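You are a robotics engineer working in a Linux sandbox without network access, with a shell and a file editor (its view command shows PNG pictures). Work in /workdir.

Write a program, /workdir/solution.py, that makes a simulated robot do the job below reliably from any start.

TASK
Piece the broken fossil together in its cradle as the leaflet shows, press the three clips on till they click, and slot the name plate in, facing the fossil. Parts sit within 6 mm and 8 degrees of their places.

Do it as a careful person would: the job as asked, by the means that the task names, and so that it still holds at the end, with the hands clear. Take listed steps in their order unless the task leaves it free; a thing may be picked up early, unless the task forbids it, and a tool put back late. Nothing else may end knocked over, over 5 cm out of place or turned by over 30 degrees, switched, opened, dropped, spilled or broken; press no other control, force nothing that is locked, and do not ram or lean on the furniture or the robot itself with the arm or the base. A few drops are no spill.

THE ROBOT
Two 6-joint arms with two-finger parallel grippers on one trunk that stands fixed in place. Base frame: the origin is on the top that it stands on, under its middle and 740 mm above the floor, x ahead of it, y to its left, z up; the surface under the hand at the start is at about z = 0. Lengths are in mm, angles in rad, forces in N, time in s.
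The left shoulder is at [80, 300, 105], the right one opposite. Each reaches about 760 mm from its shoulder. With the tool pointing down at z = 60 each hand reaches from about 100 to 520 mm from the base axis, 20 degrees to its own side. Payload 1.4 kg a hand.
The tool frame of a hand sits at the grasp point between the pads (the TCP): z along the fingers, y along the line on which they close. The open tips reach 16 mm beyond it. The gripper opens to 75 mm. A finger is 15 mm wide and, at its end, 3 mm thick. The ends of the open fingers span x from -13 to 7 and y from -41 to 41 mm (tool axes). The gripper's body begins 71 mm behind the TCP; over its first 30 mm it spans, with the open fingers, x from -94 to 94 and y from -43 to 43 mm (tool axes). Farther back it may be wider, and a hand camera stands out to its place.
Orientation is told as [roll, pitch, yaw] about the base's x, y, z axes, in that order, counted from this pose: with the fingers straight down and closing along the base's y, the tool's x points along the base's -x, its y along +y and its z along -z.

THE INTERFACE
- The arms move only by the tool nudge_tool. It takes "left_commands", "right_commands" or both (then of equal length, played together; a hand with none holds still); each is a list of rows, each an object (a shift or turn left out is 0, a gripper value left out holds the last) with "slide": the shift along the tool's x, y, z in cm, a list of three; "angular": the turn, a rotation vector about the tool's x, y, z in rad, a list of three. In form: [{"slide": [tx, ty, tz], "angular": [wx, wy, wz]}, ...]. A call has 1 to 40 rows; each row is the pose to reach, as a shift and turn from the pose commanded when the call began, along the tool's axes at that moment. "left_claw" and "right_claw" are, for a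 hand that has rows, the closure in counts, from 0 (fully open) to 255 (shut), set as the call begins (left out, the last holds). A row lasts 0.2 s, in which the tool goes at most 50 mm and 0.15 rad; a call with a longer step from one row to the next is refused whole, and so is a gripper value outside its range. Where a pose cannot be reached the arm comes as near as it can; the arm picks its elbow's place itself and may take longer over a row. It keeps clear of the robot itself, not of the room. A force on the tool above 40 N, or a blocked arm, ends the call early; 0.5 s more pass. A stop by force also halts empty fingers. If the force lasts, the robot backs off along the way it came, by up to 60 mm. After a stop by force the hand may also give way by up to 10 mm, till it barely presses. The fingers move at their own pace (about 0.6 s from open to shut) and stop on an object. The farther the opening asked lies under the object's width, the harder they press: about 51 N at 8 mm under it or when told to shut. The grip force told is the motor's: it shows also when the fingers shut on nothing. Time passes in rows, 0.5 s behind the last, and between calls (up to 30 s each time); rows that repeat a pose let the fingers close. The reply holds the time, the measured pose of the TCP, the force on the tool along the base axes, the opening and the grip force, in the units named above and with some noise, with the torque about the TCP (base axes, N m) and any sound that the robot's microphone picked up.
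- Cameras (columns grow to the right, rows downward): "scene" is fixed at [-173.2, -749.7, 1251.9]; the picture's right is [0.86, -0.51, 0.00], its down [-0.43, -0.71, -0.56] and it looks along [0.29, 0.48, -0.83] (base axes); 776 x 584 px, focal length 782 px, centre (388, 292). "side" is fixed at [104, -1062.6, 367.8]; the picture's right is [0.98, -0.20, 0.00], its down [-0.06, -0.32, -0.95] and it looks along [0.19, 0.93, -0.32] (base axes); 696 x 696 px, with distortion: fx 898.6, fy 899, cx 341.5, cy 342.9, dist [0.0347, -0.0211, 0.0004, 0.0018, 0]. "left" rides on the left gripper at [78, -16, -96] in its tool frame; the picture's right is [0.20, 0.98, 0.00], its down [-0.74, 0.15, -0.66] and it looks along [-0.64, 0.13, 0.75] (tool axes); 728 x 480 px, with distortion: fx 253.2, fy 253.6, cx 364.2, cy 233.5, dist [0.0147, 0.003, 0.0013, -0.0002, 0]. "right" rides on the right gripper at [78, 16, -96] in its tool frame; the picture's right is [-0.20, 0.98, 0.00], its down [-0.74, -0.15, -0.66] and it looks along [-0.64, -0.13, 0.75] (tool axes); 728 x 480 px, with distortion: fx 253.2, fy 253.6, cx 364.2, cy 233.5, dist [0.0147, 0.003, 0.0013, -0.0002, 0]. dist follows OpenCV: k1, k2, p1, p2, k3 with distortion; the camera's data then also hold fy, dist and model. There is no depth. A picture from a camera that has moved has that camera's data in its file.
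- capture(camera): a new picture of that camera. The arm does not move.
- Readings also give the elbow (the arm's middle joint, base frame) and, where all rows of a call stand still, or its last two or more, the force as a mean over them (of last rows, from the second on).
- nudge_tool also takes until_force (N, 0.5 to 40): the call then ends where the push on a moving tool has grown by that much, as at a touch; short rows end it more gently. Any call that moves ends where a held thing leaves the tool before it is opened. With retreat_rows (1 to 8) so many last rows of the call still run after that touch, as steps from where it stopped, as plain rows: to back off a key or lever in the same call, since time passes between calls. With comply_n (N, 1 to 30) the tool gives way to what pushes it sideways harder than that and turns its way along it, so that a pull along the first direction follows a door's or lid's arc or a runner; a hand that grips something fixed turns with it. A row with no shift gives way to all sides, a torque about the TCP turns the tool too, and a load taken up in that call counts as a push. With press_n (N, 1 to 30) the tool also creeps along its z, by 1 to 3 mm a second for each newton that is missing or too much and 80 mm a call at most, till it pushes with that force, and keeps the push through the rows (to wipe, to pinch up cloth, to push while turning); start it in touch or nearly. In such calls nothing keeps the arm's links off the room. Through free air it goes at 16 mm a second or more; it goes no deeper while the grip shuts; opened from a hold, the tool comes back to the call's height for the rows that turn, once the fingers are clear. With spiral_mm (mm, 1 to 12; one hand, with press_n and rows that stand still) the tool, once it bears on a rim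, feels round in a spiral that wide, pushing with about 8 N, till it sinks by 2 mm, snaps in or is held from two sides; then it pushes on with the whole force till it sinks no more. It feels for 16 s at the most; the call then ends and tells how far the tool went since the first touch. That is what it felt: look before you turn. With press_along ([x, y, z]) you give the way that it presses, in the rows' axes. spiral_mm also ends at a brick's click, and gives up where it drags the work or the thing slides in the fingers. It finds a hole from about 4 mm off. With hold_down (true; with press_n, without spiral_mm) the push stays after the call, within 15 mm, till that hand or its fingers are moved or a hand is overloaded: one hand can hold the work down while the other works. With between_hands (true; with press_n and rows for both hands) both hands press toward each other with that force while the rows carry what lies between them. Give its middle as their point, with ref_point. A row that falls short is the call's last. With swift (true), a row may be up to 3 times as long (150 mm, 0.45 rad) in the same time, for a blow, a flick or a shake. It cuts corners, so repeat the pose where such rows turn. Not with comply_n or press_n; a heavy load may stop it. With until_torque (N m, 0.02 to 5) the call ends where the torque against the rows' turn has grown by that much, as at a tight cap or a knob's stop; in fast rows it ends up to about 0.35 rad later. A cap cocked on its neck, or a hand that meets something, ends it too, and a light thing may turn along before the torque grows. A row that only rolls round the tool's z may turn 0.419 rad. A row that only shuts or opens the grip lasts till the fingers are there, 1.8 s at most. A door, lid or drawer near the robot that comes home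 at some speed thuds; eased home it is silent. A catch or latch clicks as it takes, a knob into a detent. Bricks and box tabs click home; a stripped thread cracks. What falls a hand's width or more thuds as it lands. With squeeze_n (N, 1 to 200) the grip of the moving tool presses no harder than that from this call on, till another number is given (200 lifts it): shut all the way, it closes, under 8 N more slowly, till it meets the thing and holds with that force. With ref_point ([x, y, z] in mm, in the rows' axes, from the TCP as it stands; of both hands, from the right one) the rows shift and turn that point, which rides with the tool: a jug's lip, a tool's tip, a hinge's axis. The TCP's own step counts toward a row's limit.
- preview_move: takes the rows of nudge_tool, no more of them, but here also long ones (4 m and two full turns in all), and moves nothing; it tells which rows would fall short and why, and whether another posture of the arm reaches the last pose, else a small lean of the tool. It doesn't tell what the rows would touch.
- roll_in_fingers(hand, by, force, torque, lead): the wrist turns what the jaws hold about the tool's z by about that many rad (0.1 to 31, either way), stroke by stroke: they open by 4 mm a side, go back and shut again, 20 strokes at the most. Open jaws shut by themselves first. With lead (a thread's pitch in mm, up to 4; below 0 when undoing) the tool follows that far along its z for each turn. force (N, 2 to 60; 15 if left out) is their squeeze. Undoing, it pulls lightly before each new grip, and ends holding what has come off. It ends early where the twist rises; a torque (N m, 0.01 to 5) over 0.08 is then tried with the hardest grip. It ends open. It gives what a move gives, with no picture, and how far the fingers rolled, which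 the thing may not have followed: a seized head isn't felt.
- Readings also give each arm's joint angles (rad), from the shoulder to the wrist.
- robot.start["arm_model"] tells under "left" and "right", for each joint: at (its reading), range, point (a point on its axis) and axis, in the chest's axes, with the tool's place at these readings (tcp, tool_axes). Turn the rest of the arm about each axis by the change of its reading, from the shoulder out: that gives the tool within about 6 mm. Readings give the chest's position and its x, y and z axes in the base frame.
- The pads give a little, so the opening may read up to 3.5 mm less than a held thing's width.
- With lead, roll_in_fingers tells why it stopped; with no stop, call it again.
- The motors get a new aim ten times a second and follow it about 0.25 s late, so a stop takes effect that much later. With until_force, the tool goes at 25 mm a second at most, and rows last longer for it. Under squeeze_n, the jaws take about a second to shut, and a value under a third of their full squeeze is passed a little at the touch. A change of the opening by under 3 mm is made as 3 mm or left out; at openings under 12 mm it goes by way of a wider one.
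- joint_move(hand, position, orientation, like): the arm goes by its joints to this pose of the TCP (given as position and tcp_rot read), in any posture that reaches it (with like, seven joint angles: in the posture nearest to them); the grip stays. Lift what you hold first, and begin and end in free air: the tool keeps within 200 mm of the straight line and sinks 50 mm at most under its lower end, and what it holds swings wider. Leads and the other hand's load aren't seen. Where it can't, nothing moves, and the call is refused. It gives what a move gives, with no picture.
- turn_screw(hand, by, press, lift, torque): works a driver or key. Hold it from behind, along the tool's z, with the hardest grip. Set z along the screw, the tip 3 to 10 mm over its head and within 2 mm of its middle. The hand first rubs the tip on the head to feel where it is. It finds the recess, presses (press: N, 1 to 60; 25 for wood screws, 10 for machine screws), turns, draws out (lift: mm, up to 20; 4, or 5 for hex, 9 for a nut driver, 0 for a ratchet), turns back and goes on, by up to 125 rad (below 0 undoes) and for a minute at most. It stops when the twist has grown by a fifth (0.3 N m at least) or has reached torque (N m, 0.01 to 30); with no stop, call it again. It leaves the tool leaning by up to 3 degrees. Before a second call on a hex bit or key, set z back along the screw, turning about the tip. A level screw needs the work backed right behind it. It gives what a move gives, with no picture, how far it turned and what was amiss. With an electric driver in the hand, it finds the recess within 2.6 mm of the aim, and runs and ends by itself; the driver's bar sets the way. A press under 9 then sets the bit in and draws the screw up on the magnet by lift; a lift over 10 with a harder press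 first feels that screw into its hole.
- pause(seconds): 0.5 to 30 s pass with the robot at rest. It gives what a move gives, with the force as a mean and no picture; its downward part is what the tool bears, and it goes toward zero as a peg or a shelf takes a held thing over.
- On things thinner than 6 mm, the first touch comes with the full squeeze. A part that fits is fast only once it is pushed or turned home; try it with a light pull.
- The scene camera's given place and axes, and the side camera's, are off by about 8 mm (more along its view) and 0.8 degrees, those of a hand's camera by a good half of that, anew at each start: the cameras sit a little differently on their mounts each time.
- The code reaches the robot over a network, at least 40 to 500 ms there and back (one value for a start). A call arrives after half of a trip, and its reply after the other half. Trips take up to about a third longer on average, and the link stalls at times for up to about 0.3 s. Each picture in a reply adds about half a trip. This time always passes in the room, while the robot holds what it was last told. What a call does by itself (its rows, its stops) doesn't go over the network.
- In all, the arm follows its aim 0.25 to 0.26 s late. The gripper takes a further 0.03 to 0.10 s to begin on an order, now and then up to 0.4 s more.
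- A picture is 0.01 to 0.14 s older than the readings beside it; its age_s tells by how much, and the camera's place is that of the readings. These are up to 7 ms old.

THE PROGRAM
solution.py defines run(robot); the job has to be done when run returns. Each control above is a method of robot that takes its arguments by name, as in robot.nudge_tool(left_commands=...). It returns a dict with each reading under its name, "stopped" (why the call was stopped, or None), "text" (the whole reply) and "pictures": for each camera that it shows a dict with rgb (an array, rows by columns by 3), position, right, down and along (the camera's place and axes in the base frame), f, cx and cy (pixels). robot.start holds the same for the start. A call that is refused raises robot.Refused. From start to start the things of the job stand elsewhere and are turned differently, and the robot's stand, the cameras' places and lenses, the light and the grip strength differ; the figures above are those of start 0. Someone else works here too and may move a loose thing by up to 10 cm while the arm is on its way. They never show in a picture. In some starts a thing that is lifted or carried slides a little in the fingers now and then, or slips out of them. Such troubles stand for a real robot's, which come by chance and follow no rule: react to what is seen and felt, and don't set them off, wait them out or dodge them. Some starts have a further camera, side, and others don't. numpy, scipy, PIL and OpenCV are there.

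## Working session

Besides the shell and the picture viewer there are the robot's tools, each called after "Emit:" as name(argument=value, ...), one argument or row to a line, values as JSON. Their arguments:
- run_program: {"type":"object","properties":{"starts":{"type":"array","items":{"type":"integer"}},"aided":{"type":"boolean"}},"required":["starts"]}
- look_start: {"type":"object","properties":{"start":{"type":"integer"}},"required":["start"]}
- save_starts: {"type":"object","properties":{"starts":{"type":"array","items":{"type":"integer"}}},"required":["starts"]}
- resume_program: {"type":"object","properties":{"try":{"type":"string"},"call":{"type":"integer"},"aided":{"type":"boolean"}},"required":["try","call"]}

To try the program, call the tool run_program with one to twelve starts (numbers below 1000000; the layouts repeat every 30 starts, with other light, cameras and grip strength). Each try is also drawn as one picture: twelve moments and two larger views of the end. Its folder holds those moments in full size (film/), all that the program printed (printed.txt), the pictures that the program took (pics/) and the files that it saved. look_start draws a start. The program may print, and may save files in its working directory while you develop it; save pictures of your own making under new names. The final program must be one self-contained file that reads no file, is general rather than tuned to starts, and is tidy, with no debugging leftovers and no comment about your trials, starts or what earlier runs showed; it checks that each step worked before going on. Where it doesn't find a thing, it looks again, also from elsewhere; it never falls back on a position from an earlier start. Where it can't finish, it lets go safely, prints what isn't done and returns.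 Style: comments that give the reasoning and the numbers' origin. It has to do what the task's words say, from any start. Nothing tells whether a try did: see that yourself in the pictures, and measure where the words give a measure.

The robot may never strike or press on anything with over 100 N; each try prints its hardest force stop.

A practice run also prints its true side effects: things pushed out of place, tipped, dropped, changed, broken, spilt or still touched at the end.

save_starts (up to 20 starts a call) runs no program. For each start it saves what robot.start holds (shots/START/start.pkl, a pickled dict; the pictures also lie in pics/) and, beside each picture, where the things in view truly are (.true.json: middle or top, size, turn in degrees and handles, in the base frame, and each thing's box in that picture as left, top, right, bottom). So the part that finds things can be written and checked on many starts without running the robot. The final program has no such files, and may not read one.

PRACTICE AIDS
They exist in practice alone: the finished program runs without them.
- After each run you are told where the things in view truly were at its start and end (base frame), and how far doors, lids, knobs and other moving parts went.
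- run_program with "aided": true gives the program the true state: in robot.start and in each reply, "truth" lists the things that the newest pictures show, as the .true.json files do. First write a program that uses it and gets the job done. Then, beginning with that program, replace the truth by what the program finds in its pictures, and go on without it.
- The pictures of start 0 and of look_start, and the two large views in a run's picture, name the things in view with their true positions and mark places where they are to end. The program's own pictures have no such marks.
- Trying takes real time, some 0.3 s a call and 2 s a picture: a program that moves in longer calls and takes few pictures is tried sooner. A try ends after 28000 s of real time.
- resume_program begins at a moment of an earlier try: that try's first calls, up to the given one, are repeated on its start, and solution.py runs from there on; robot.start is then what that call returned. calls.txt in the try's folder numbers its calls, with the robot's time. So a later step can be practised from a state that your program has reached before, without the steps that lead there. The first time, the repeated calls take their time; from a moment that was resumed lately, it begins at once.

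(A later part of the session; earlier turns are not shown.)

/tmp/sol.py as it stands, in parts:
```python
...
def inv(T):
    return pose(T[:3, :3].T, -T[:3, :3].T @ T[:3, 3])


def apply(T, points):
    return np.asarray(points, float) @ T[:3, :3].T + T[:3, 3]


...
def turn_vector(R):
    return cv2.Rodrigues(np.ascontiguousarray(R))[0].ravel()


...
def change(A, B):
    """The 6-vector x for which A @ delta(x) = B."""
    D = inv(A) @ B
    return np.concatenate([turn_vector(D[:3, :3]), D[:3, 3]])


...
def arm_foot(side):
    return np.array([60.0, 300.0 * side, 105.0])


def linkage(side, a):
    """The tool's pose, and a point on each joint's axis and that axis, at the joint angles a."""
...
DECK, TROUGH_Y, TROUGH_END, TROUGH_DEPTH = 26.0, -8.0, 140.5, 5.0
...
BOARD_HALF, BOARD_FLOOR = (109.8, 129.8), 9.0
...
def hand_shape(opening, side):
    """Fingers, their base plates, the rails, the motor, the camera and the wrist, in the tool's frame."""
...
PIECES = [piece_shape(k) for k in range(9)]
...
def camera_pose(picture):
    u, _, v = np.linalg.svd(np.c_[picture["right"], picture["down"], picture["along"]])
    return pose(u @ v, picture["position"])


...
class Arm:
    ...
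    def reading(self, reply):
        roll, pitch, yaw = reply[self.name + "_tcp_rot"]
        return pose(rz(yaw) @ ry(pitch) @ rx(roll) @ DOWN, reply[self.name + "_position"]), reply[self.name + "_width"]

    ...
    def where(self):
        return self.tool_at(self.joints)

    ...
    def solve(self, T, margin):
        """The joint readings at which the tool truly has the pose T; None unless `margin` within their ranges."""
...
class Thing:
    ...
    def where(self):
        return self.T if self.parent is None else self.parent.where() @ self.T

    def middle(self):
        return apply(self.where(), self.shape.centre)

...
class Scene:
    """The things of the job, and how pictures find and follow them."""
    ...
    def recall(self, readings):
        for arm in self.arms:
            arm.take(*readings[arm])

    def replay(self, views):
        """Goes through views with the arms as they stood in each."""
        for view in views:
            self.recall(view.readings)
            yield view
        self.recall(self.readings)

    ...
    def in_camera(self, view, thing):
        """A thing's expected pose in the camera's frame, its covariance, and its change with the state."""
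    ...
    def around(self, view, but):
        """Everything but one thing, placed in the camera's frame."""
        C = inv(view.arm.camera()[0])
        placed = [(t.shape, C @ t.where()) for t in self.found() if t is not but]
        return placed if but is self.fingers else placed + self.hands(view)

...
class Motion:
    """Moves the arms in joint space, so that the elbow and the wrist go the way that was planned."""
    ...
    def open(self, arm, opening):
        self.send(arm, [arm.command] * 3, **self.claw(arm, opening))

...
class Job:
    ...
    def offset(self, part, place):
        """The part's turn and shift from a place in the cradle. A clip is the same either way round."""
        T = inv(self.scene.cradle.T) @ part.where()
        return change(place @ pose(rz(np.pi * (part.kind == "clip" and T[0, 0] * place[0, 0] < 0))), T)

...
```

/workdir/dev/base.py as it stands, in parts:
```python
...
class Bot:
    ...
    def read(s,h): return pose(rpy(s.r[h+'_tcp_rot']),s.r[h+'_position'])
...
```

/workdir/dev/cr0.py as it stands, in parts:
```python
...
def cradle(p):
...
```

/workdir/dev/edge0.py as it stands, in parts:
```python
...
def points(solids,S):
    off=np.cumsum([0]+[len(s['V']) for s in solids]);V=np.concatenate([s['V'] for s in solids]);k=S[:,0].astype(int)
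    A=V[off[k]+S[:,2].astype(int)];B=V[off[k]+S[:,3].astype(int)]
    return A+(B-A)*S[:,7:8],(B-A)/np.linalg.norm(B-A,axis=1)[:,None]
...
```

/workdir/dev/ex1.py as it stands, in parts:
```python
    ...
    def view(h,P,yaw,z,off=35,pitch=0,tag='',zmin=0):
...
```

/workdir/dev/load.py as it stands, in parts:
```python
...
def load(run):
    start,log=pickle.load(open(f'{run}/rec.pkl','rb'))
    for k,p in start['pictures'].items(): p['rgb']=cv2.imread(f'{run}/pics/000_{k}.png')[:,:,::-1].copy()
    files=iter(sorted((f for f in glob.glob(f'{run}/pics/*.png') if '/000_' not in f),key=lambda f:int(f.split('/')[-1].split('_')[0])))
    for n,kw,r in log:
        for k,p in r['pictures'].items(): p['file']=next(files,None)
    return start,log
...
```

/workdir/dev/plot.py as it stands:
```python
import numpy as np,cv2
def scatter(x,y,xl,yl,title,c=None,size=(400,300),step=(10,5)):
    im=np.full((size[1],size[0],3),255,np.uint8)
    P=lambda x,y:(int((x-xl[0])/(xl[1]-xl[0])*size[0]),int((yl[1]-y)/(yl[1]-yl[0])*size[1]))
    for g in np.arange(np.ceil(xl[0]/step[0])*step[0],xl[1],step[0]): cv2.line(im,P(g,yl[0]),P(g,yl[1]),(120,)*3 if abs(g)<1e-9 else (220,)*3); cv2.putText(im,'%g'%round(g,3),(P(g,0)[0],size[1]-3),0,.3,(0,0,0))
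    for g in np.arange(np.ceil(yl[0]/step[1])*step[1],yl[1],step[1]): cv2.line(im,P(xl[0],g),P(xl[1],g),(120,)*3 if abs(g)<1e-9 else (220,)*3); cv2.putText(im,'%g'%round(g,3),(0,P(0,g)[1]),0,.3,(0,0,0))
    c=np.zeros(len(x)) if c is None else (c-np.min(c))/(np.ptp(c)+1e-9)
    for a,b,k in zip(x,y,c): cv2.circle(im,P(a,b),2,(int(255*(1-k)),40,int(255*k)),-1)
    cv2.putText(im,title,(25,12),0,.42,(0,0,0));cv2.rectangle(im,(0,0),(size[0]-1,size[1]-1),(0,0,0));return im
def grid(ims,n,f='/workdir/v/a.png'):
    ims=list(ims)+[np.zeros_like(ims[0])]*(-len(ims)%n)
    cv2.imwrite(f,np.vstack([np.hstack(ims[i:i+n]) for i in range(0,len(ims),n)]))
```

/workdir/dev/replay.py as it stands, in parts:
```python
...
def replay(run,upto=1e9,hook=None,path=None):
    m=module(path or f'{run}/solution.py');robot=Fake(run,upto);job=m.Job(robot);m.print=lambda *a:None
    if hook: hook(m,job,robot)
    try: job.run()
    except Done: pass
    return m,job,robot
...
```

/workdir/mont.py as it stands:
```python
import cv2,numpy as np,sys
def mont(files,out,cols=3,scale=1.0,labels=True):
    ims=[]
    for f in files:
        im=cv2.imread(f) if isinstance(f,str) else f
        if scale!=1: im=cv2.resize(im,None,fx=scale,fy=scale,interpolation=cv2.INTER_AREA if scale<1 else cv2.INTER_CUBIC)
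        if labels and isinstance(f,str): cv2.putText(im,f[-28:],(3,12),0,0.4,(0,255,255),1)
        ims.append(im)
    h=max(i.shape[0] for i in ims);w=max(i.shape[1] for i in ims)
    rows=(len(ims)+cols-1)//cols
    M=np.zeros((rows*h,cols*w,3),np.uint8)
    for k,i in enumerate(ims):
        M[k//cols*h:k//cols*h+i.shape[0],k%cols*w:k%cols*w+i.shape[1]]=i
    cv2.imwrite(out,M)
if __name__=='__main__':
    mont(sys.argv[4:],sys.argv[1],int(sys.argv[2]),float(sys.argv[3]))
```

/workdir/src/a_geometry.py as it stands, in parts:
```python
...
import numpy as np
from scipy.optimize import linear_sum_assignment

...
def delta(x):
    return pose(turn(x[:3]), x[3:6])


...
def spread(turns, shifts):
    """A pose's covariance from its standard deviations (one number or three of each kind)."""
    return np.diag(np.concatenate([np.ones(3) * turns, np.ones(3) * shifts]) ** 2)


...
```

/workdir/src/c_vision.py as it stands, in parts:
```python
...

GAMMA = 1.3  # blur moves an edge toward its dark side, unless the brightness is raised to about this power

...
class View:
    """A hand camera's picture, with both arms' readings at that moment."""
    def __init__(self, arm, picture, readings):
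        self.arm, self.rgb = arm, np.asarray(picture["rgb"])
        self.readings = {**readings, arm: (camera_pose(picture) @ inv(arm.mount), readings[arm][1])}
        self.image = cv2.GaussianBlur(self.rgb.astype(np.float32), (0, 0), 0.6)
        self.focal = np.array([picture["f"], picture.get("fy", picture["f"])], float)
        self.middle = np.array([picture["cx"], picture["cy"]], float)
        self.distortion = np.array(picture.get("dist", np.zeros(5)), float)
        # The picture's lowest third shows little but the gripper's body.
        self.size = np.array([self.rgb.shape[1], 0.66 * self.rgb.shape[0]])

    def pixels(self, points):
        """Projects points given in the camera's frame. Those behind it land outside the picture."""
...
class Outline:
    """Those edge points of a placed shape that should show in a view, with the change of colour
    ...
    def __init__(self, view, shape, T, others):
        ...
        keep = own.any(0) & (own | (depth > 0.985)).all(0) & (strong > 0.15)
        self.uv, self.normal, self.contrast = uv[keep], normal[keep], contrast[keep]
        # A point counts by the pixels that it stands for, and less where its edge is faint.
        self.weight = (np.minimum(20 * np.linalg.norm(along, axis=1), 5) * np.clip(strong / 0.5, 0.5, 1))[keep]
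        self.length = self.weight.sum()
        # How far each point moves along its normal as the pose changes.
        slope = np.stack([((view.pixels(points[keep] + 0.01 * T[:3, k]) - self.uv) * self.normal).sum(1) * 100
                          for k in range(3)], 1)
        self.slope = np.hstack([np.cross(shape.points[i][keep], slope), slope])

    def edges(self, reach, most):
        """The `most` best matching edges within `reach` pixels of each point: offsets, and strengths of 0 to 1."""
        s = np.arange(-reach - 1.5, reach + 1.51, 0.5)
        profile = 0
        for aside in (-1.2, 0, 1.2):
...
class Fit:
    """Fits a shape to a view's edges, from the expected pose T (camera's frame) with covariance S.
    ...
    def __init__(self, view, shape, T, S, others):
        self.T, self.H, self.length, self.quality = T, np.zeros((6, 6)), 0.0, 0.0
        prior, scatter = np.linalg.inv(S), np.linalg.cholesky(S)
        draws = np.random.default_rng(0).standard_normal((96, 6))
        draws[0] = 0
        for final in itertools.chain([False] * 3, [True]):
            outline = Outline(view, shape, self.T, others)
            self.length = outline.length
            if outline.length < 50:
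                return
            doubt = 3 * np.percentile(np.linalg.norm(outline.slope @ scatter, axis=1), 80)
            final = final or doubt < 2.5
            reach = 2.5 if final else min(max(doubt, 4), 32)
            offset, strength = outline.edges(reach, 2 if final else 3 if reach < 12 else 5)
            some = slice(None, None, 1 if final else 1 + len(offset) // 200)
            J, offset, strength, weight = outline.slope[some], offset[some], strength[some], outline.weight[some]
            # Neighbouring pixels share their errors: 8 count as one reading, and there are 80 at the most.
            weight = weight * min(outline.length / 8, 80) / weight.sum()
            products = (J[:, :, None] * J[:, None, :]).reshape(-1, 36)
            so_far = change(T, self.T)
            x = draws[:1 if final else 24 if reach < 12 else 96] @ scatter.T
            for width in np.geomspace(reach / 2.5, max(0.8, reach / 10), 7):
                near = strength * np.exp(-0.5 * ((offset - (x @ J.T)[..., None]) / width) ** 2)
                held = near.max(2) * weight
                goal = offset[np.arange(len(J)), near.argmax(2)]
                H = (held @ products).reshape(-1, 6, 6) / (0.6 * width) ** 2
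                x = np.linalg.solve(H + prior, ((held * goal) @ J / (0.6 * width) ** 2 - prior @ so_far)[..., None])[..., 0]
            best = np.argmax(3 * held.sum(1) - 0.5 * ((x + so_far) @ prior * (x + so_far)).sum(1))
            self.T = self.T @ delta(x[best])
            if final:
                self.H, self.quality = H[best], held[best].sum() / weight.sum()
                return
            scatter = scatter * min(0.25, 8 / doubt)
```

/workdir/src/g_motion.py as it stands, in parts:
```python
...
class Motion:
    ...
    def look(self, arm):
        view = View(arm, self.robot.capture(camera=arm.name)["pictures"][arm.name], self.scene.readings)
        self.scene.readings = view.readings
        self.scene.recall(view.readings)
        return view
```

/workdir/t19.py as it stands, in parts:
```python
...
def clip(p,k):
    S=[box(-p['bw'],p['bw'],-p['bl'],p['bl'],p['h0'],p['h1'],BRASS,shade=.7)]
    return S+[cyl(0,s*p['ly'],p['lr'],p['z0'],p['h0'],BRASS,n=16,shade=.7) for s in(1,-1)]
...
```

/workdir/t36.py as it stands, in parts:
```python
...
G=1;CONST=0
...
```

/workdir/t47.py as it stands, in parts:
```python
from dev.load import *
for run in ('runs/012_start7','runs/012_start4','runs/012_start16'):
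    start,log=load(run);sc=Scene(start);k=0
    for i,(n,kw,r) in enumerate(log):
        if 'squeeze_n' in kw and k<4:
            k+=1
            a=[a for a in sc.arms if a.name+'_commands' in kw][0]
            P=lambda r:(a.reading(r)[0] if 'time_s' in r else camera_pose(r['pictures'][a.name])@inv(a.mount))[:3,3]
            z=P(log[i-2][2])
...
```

View /workdir/v/a.png

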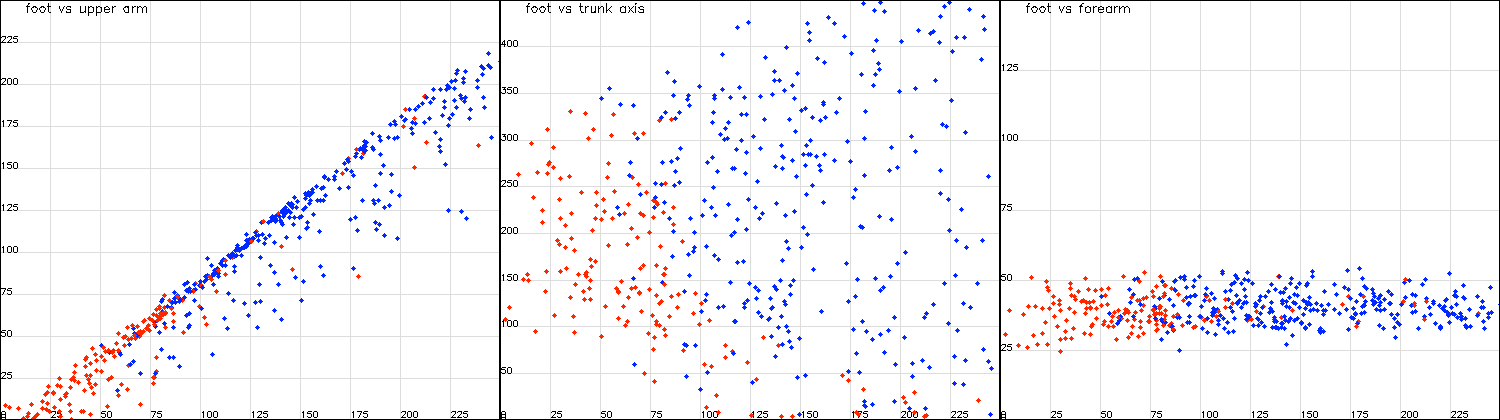

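```bash
cd /workdir && cat > t49.py <<'E'
from dev.load import *
from plot import *
P=pickle.load(open(f'runs/013_start3/x2.pkl','rb'))[1]
F=[];Y=[]
for side,a,t in P:
    if 'joint' in t: continue
    T,pts,ax=linkage(side,a);H=hand_shape(0,side);h=apply(T,H.skin)
    foot=arm_foot(side)
    def seg(p,A,B):
        s=np.clip((p-A)@(B-A)/((B-A)@(B-A)),0,1);return np.linalg.norm(p-A-s[:,None]*(B-A),axis=1).min()
    short=float(t.split('short by ')[1].split()[0]) if 'body' in t else 0
    F.append([seg(h,foot*[1,1,0],foot),seg(h,foot*[1,1,0],foot+[0,0,40]),h[:,0].min(),seg(apply(T,H.corners),foot*[1,1,0],foot),short,T[1,3]*side]);Y.append('body' in t)
F=np.array(F);Y=np.array(Y)
grid([scatter(F[:,0],F[:,2],(0,250),(-100,200),'foot vs min x',Y*1.,step=(25,25),size=(500,420)),scatter(F[:,3],F[:,2],(0,250),(-100,200),'foot (corners) vs min x',Y*1.,step=(25,25),size=(500,420)),scatter(F[Y,0],F[Y,4],(0,250),(0,200),'foot vs short',F[Y,2],step=(25,25),size=(500,420))],3)
for run in ('runs/012_start4','runs/012_start16'):
    start,log=load(run);sc=Scene(start)
    for a in sc.arms:
        D=[];last=None
        for i,(n,kw,r) in enumerate(log):
            if n=='capture' and kw['camera']==a.name: D.append(np.r_[change(a.reading(last)[0],camera_pose(r['pictures'][a.name])@inv(a.mount))*[1e3,1e3,1e3,1,1,1],'squeeze_n' in log[i-1][1]])
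            elif n!='capture': last=r
        D=np.array(D);print(run,a.name,D.mean(0),D.std(0),'after shut',D[D[:,6]>0].mean(0),D[D[:,6]>0].std(0))
print({k:v for k,v in log[35][2]['pictures'].items()} or log[36][2]['pictures'])
E
OMP_NUM_THREADS=1 python t49.py
```

```text
runs/012_start4 left [-1.28 -1.35 -0.1  -0.18 -0.13  0.1   0.07] [1.21 1.52 1.46 0.44 0.35 0.25 0.25] after shut [-1.12 -1.45 -0.63 -0.13 -0.16  0.11  1.  ] [1.12 1.79 0.86 0.17 0.28 0.08 0.  ]
runs/012_start4 right [-1.28 -1.42  0.66 -0.24 -0.75  0.09  0.09] [1.31 0.89 1.22 0.72 0.66 0.23 0.29] after shut [-0.99 -1.41  0.91 -0.08 -0.81  0.2   1.  ] [1.58 0.75 0.32 0.79 0.52 0.32 0.  ]
runs/012_start16 left [-0.53  0.16 -0.02 -0.12 -0.16  0.15  0.07] [0.78 0.77 0.83 0.28 0.23 0.17 0.26] after shut [-0.72  0.06  0.1  -0.13 -0.18  0.11  1.  ] [0.64 0.7  0.45 0.24 0.12 0.18 0.  ]
runs/012_start16 right [0.21 1.33 0.3  0.52 0.02 0.11 0.05] [0.85 0.8  0.63 0.27 0.74 0.26 0.22] after shut [-0.06  1.5   0.66  0.45  0.47  0.08  1.  ] [0. 0. 0. 0. 0. 0. 0.]
{'left': {'position': array([287.9, 205.6, 172.7]), 'right': array([-0.8 ,  0.61, -0.02]), 'down': array([0.37, 0.52, 0.77]), 'along': array([ 0.48,  0.6 , -0.64]), 'f': 253.2, 'cx': 364.2, 'cy': 233.5, 'fy': 253.6, 'dist': array([ 0.01,  0.  ,  0.  , -0.  ,  0.  ]), 'model': 'radial', 'age_s': 0.037, 'file': 'runs/012_start16/pics/044_left.png'}}
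```

View /workdir/v/a.png

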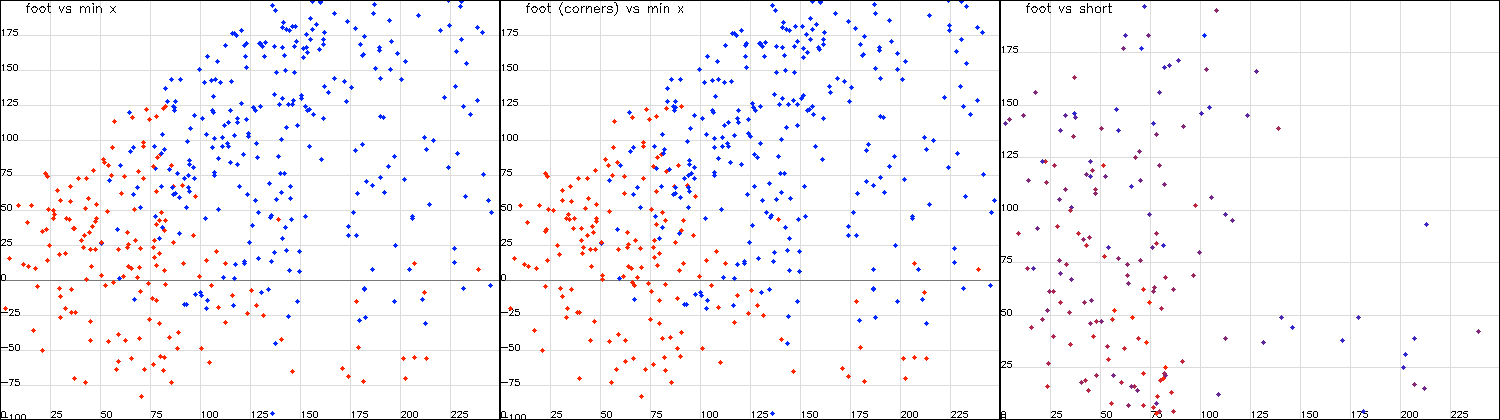

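```bash
cd /workdir && cat > t50.py <<'E'
from dev.load import *
for run in ('runs/012_start4','runs/012_start16','runs/011_start16','runs/012_start7'):
    start,log=load(run);sc=Scene(start)
    for a in sc.arms:
        A=[];y=[];w=[];last=None
        for i,(n,kw,r) in enumerate(log):
            if n=='capture' and kw['camera']==a.name:
                T=a.reading(last)[0];C=camera_pose(r['pictures'][a.name])
                A.append(np.c_[np.eye(3),T[:3,:3]]);y.append(C[:3,3]-T[:3,3]);w.append(turn_vector(C[:3,:3]@a.mount[:3,:3].T@T[:3,:3].T)*1e3)
            elif n!='capture': last=r
        A=np.vstack(A);y=np.concatenate(y);w=np.concatenate(w)
        x=np.linalg.lstsq(A,y,rcond=None)[0];v=np.linalg.lstsq(A,w,rcond=None)[0]
        print(run[5:],a.name,len(y)//3,x,'res',(y-A@x).reshape(-1,3).std(0),'rot',v,(w-A@v).reshape(-1,3).std(0))
E
OMP_NUM_THREADS=1 python t50.py
```

```text
012_start4 left 45 [  0.27   0.49   0.6   78.2  -16.13 -96.6 ] res [0.19 0.35 0.25] rot [-0.75  1.31 -2.38 -1.58 -1.76 -2.47] [0.84 1.11 1.4 ]
012_start4 right 66 [  0.47   0.98  -0.6   78.23  16.25 -96.5 ] res [0.3  0.25 0.17] rot [-0.45  1.2  -0.96 -1.06 -1.87 -0.34] [0.81 0.75 1.2 ]
012_start16 left 96 [  0.51  -0.29   0.83  78.21 -16.21 -96.39] res [0.19 0.2  0.16] rot [ 0.98  0.04 -0.31  0.33  0.4  -0.36] [0.71 0.71 0.84]
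012_start16 right 19 [  1.    -0.41  -0.71  78.26  16.3  -96.61] res [0.17 0.14 0.23] rot [ 0.81 -0.5   1.16  0.88  1.52  1.3 ] [0.5  0.62 0.62]
011_start16 left 172 [  0.55  -0.23   0.73  78.26 -16.26 -96.44] res [0.21 0.2  0.17] rot [ 0.92 -0.01  1.05  0.14  0.36  0.84] [0.71 0.63 0.81]
011_start16 right 35 [  0.94  -0.44  -0.69  78.24  16.24 -96.63] res [0.16 0.26 0.16] rot [ 1.11 -0.18  1.8   0.87  1.31  2.1 ] [0.88 0.53 0.89]
012_start7 left 15 [  0.35  -0.17   1.17  78.17 -16.29 -95.85] res [0.16 0.27 0.13] rot [ 0.55  0.   -0.25 -0.73  0.44 -1.48] [0.49 0.47 0.5 ]
012_start7 right 24 [  0.74  -0.42  -1.32  78.24  16.17 -97.42] res [0.2  0.34 0.27] rot [ 0.5   0.55 -1.89  1.18  1.28 -2.52] [0.88 0.86 0.7 ]
```

```bash
cd /workdir && cat > t51.py <<'E'
# dataset: fits of parts whose height is known, with the ground's own fit in the same picture
from dev.replay import *
data=[]
for run in sys.argv[1:]:
    def hook(m,job,robot):
        sc=job.scene
        def note(view,part,tag):
            mid=part.middle()
            for g in [sc.cradle,*sc.boards]:
                if g.T is not None and (abs(m.apply(m.inv(g.T),mid))[:2]<g.shape.high[:2]-20).all():
                    key=lambda s:next((('P',k) for k,p in enumerate(m.PIECES) if p is s),None) or next((n for n in ('CRADLE','BOARD','STAND','CLIP','PLATE') if getattr(m,n) is s),None)
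                    def others(t):
                        o=sc.around(view,t);return [(key(s),T) for s,T in o[:-2]]+[(('H',round(a.opening),a.side),T) for a,(s,T) in zip(sc.arms,o[-2:])]
                    data.append(dict(run=run,call=len(robot.log),tag=tag,kind=part.kind,pic={k:v for k,v in list(robot.log[-1][2]['pictures'].values())[0].items()},
                      part=(key(part.shape),sc.in_camera(view,part)[0],others(part)),ground=(key(g.shape),sc.in_camera(view,g)[0],others(g))))
        look=m.Motion.look
        def newlook(s,arm):
            s.last=look(s,arm);return s.last
        m.Motion.look=newlook
        for name in ('follow','confirm'):
            def new(s,view,thing,*a,old=getattr(m.Scene,name),name=name):
                r=old(s,view,thing,*a)
                if r and len(robot.log)>34 and thing in s.parts and view is job.motion.last:
                    near=np.linalg.norm(thing.middle()[:2]-view.arm.where()[:2,3])<40
                    if not isinstance(thing.parent,m.Arm) and near: note(view,thing,'cradle' if thing.parent is s.cradle else 'hover' if name=='confirm' else 'low')
                    elif isinstance(thing.parent,m.Arm) and s.cradle.T is not None:
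                        x=job.offset(thing,job.places[thing])
                        if abs(x[3:5]).max()<6 and x[5]<1.5: note(view,thing,'seated')
                return r
            setattr(m.Scene,name,new)
        g=m.Job.grasp
        def grasp(j,arm,part,grip):
            loose=not isinstance(part.parent,m.Arm);g(j,arm,part,grip)
            if loose and robot.log[-1][0]=='capture': note(j.motion.last,part,'gripped')
        m.Job.grasp=grasp
    replay(run,hook=hook)
pickle.dump(data,open('/tmp/ds_%s.pkl'%sys.argv[1].split('/')[1],'wb'));print(len(data))
E
export OMP_NUM_THREADS=1; (python t51.py runs/011_start16 runs/012_start3 &  python t51.py runs/012_start4 runs/012_start7 runs/012_start16; wait)
```

```text
104Traceback (most recent call last):
  File "/workdir/t51.py", line 36, in <module>
    replay(run,hook=hook)
    ~~~~~~^^^^^^^^^^^^^^^
  File "/workdir/dev/replay.py", line 28, in replay
    try: job.run()
         ~~~~~~~^^
  File "/workdir/runs/011_start16/solution.py", line 1771, in run
    self.install(part)
    ~~~~~~~~~~~~^^^^^^
  File "/workdir/runs/011_start16/solution.py", line 1756, in install
    self.set_down(part, step.T)
    ~~~~~~~~~~~~~^^^^^^^^^^^^^^
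  File "/workdir/runs/011_start16/solution.py", line 1616, in set_down
    self.follow_around(view, T[:3, 3], part)
    ~~~~~~~~~~~~~~~~~~^^^^^^^^^^^^^^^^^^^^^^
  File "/workdir/runs/011_start16/solution.py", line 1540, in follow_around
    self.find_in([view])
    ~~~~~~~~~~~~^^^^^^^^
  File "/workdir/runs/011_start16/solution.py", line 1481, in find_in
    scene.search(views, "piece")
    ~~~~~~~~~~~~^^^^^^^^^^^^^^^^
  File "/workdir/runs/011_start16/solution.py", line 1049, in search
    votes *= (votes > 0.25) & (votes > 0.7 * votes.max(1, initial=0)[:, None]) & [t in missing for t in loose]
             ~~~~~~~~~~~~~~~~~~~~~~~~~~~~~~~~~~~~~~~~~~~~~~~~~~~~~~~~~~~~~~~~~~^~~~~~~~~~~~~~~~~~~~~~~~~~~~~~~
TypeError: ufunc 'bitwise_and' not supported for the input types, and the inputs could not be safely coerced to any supported types according to the casting rule ''safe''
```

```bash
cd /workdir && sed -i 's/    except Done: pass/    except (Done,TypeError) as e: pass/' dev/replay.py && export OMP_NUM_THREADS=1 && (python t51.py runs/011_start16 runs/012_start3 &) ; python - <<'E'
def sub(f,a,b):
    s=open(f).read(); assert s.count(a)==1,(f,a,s.count(a)); open(f,'w').write(s.replace(a,b))
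f='src/c_vision.py'
sub(f,'''        self.slope = np.hstack([np.cross(shape.points[i][keep], slope), slope])
''','''        self.slope = np.hstack([np.cross(shape.points[i][keep], slope), slope])
        # Light and blur also move edges by a part of a pixel: outward, unevenly so, and toward their dark side.
        outward = own[1, keep] * 1.0 - own[0, keep]
        place = (self.uv - view.pixels(apply(T, shape.centre))) * T[2, 3] / (view.focal[0] * shape.radius)
        self.bias = np.c_[outward, outward[:, None] * place, np.sign(self.contrast.sum(1))] * BIAS
''')
sub(f,'GAMMA = 1.3','BIAS = np.array([0.4, 0.4, 0.4, 0.3])\nGAMMA = 1.3')
s=open(f).read()
a=s.index('        self.T, self.H, self.length, self.quality = T');b=s.index('            scatter = scatter * min')
s=s[:a]+'''        self.T, self.H, self.length, self.quality = T, np.zeros((6, 6)), 0.0, 0.0
        scatter = np.linalg.cholesky(S)
        draws = np.random.default_rng(0).standard_normal((96, 6))
        draws[0] = 0
        for final in (False, False, False, True):
            outline = Outline(view, shape, self.T, others)
            self.length = outline.length
            if outline.length < 50:
                return
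            doubt = 3 * np.percentile(np.linalg.norm(outline.slope @ scatter, axis=1), 80)
            final = final or doubt < 2.5
            reach = 2.5 if final else min(max(doubt, 4), 32)
            offset, strength = outline.edges(reach, 2 if final else 3 if reach < 12 else 5)
            some = slice(None, None, 1 if final else 1 + len(offset) // 200)
            J = np.hstack([outline.slope, outline.bias]) if final else outline.slope[some]
            offset, strength, weight, n = offset[some], strength[some], outline.weight[some], J.shape[1]
            # Neighbouring pixels share their errors: 8 count as one reading, and there are 80 at the most.
            weight = weight * min(outline.length / 8, 80) / weight.sum()
            products = (J[:, :, None] * J[:, None, :]).reshape(-1, n * n)
            prior, so_far = block_diag(np.linalg.inv(S), np.eye(n - 6)), np.pad(change(T, self.T), (0, n - 6))
            x = np.zeros((1, n)) if final else draws[:24 if reach < 12 else 96] @ scatter.T
            for width in np.geomspace(reach / 2.5, max(0.8, reach / 10), 7):
                near = strength * np.exp(-0.5 * ((offset - (x @ J.T)[..., None]) / width) ** 2)
                held = near.max(2) * weight
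                goal = offset[np.arange(len(J)), near.argmax(2)]
                H = (held @ products).reshape(-1, n, n) / (0.6 * width) ** 2
                pull = (held * goal) @ J / (0.6 * width) ** 2 - prior @ so_far
                x = np.linalg.solve(H + prior, pull[..., None])[..., 0]
            best = np.argmax(3 * held.sum(1) - 0.5 * ((x + so_far) @ prior * (x + so_far)).sum(1))
            self.T, H = self.T @ delta(x[best]), H[best]
            if final:
                self.H = H[:6, :6] - H[:6, 6:] @ np.linalg.solve((H + prior)[6:, 6:], H[6:, :6])
                self.quality, self.x = held.sum() / weight.sum(), x[0]
                return
'''+s[b:]
open(f,'w').write(s)
sub('src/a_geometry.py','from scipy.optimize','from scipy.linalg import block_diag\nfrom scipy.optimize')
sub(f,'''self.readings = {**readings, arm: (camera_pose(picture) @ inv(arm.mount), readings[arm][1])}
        self.image''','''self.image''')
sub(f,'self.arm, self.rgb = arm, np.asarray(picture["rgb"])','self.arm, self.rgb, self.readings = arm, np.asarray(picture["rgb"]), readings')
sub('src/g_motion.py','''        view = View(arm, self.robot.capture(camera=arm.name)["pictures"][arm.name], self.scene.readings)
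        self.scene.readings = view.readings
        self.scene.recall(view.readings)
        return view''','''        return View(arm, self.robot.capture(camera=arm.name)["pictures"][arm.name], self.scene.readings)''')
E
cat > t52.py <<'E'
from dev.load import *
data=sum((pickle.load(open(f,'rb')) for f in glob.glob('/tmp/ds_*.pkl')),[])
def sh(k): return PIECES[k[1]] if k[0]=='P' else hand_shape(k[1],k[2]) if k[0]=='H' else getattr(sol,k)
def fit(v,d,S):
    f=Fit(v,sh(d[0]),d[1],S,[(sh(k),T) for k,T in d[2]]);return f
V=[View(None,rgb(d['pic']),None) for d in data]
res={}
for name,B in (('none',[0,0,0,0]),('swell',[.5,0,0,0]),('dark',[0,0,0,.4]),('both',[.5,0,0,.4]),('all',[.4,.4,.4,.3])):
    sol.BIAS=np.array(B,float);G=collections.defaultdict(list)
    for v,d in zip(V,data):
        g=fit(v,d['ground'],spread(.01,2));p=fit(v,d['part'],spread(.02 if d['kind']=='piece' else .04,4))
        if g.quality<.5 or p.quality<.5: continue
        T=inv(g.T)@p.T;c=apply(T,sh(d['part'][0]).corners)[:,2]
        level=BOARD_FLOOR if d['ground'][0]=='BOARD' else DECK+.3*(d['kind']=='piece')
        z=T[2,3]-level if T[2,2]>.9 else apply(T,sh(d['part'][0]).centre)[2]-level-5.1
        cov=np.linalg.inv(p.H+np.linalg.inv(spread(.04,4)))
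        G[d['kind'],d['tag'],d['run'][9:]].append((z,np.sqrt(cov[5,5]),p.x[6]*B[0],p.x[9]*B[3]))
    for k,v in G.items(): res.setdefault(k,[]).append('%5.1f~%.1f(%.1f)'%(np.mean(v,0)[0],np.std(v,0)[0],np.mean(v,0)[1])+(' sw %.2f dk %.2f n%d'%(*np.mean(v,0)[2:],len(v)) if name=='all' else ''))
for k in sorted(res): print('%-34s'%' '.join(k),'  '.join(res[k]))
E
sleep 75; python t52.py
```

```text
Traceback (most recent call last):
  File "/workdir/t52.py", line 11, in <module>
    g=fit(v,d['ground'],spread(.01,2));p=fit(v,d['part'],spread(.02 if d['kind']=='piece' else .04,4))
  File "/workdir/t52.py", line 5, in fit
    f=Fit(v,sh(d[0]),d[1],S,[(sh(k),T) for k,T in d[2]]);return f
                              ~~^^^
  File "/workdir/t52.py", line 3, in sh
    def sh(k): return PIECES[k[1]] if k[0]=='P' else hand_shape(k[1],k[2]) if k[0]=='H' else getattr(sol,k)
                      ~~~~~~^^^^^^
TypeError: list indices must be integers or slices, not str
```

```bash
cd /workdir && sed -i "s/PIECES\[k\[1\]\] if k\[0\]=='P' else/getattr(sol,k) if isinstance(k,str) else PIECES[k[1]] if k[0]=='P' else/" t52.py && ls /tmp/ds_* && OMP_NUM_THREADS=1 python t52.py
```

```text
/tmp/ds_012_start4.pkl
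clip cradle start4                   2.8~1.9(0.7)    3.9~2.6(1.2)    2.9~2.2(0.8)    4.1~2.9(1.3)    4.2~2.5(1.3) sw -0.24 dk -0.01 n3
clip gripped start4                  1.9~0.0(0.6)    1.8~0.0(0.7)    0.8~0.0(0.7)    1.2~0.0(0.7)    1.2~0.0(0.7) sw -0.57 dk 0.32 n1
clip hover start4                    6.5~0.0(1.3)    0.0~0.0(1.5)    0.4~0.0(1.5)   -0.0~0.0(1.6)    0.7~0.0(1.6) sw 0.35 dk 0.13 n1
clip low start4                      1.6~0.0(0.8)    7.7~0.0(1.9)   -1.1~0.0(1.0)   -0.0~0.0(0.9)    0.6~0.0(1.0) sw -0.70 dk 0.68 n1
clip seated start4                  -0.4~0.6(0.5)    1.1~0.4(0.9)   -0.3~0.4(0.5)    1.1~0.5(0.9)    0.8~0.2(0.9) sw -0.35 dk 0.05 n3
piece cradle start16                 2.5~3.9(0.7)    2.7~3.5(0.7)    2.9~4.0(0.7)    3.1~3.6(0.7)    3.0~3.6(0.7) sw -0.21 dk 0.08 n43
piece cradle start4                 -1.4~0.6(0.3)   -1.1~0.4(0.3)   -0.8~0.5(0.3)   -0.7~0.3(0.3)   -0.8~0.4(0.4) sw -0.14 dk 0.07 n13
piece gripped start16                0.5~0.6(0.3)    0.1~0.6(0.3)    0.6~0.6(0.3)    0.3~0.6(0.3)    0.3~0.6(0.3) sw 0.21 dk 0.13 n8
piece gripped start4                 0.6~1.2(0.2)   -0.4~0.3(0.3)    0.1~0.8(0.2)   -0.2~0.3(0.3)   -0.2~0.4(0.3) sw 0.15 dk 0.17 n3
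piece gripped start7                -0.1~0.0(0.2)   -0.8~0.0(0.3)   -0.4~0.0(0.2)   -0.6~0.0(0.3)   -0.6~0.0(0.3) sw 0.22 dk 0.18 n1
piece hover start16                 -1.1~0.3(0.4)   -1.1~0.2(0.6)   -1.1~0.3(0.4)   -0.9~0.2(0.6)   -0.8~0.1(0.6) sw -0.09 dk 0.06 n3
piece hover start4                  -1.4~0.3(0.5)   -1.5~0.2(0.6)   -1.4~0.3(0.5)   -1.4~0.1(0.6)   -1.3~0.2(0.6) sw 0.03 dk -0.01 n3
piece hover start7                  -2.5~0.0(0.5)   -2.0~0.0(0.7)   -2.5~0.0(0.5)   -1.9~0.0(0.7)   -1.6~0.0(0.7) sw -0.21 dk -0.01 n1
piece low start16                   -0.2~0.2(0.3)   -0.5~0.3(0.4)   -0.5~0.2(0.3)   -0.4~0.2(0.4)   -0.3~0.2(0.4) sw -0.01 dk 0.15 n3
piece low start4                    -0.7~0.5(0.3)   -1.0~0.2(0.4)   -0.9~0.4(0.3)   -0.8~0.2(0.4)   -0.7~0.2(0.4) sw 0.01 dk 0.08 n3
piece low start7                    -1.5~0.0(0.3)   -1.1~0.0(0.4)   -1.6~0.0(0.3)   -1.0~0.0(0.4)   -0.9~0.0(0.4) sw -0.32 dk 0.12 n1
piece seated start16                 1.7~0.4(0.3)    1.1~0.0(0.3)    1.8~0.1(0.2)    1.4~0.0(0.3)    1.3~0.1(0.3) sw 0.44 dk 0.21 n4
piece seated start4                  0.1~0.7(0.3)    0.2~0.9(0.3)    0.8~0.3(0.3)    0.6~0.7(0.3)    0.4~0.5(0.3) sw 0.04 dk 0.16 n3
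plate gripped start4                -1.9~0.0(2.1)   -1.8~0.0(2.7)   -0.9~0.0(3.0)   -1.3~0.0(3.0)   -1.3~0.0(2.9) sw -0.04 dk -0.11 n1
plate hover start4                  -1.8~0.0(1.9)   -0.1~0.0(2.2)    0.2~0.0(2.1)    0.4~0.0(2.2)    0.4~0.0(2.2) sw 0.04 dk -0.21 n1
plate low start4                    -0.6~0.0(1.8)    0.1~0.0(2.3)    0.4~0.0(2.1)    0.4~0.0(2.3)    0.6~0.0(2.3) sw 0.24 dk -0.14 n1
```

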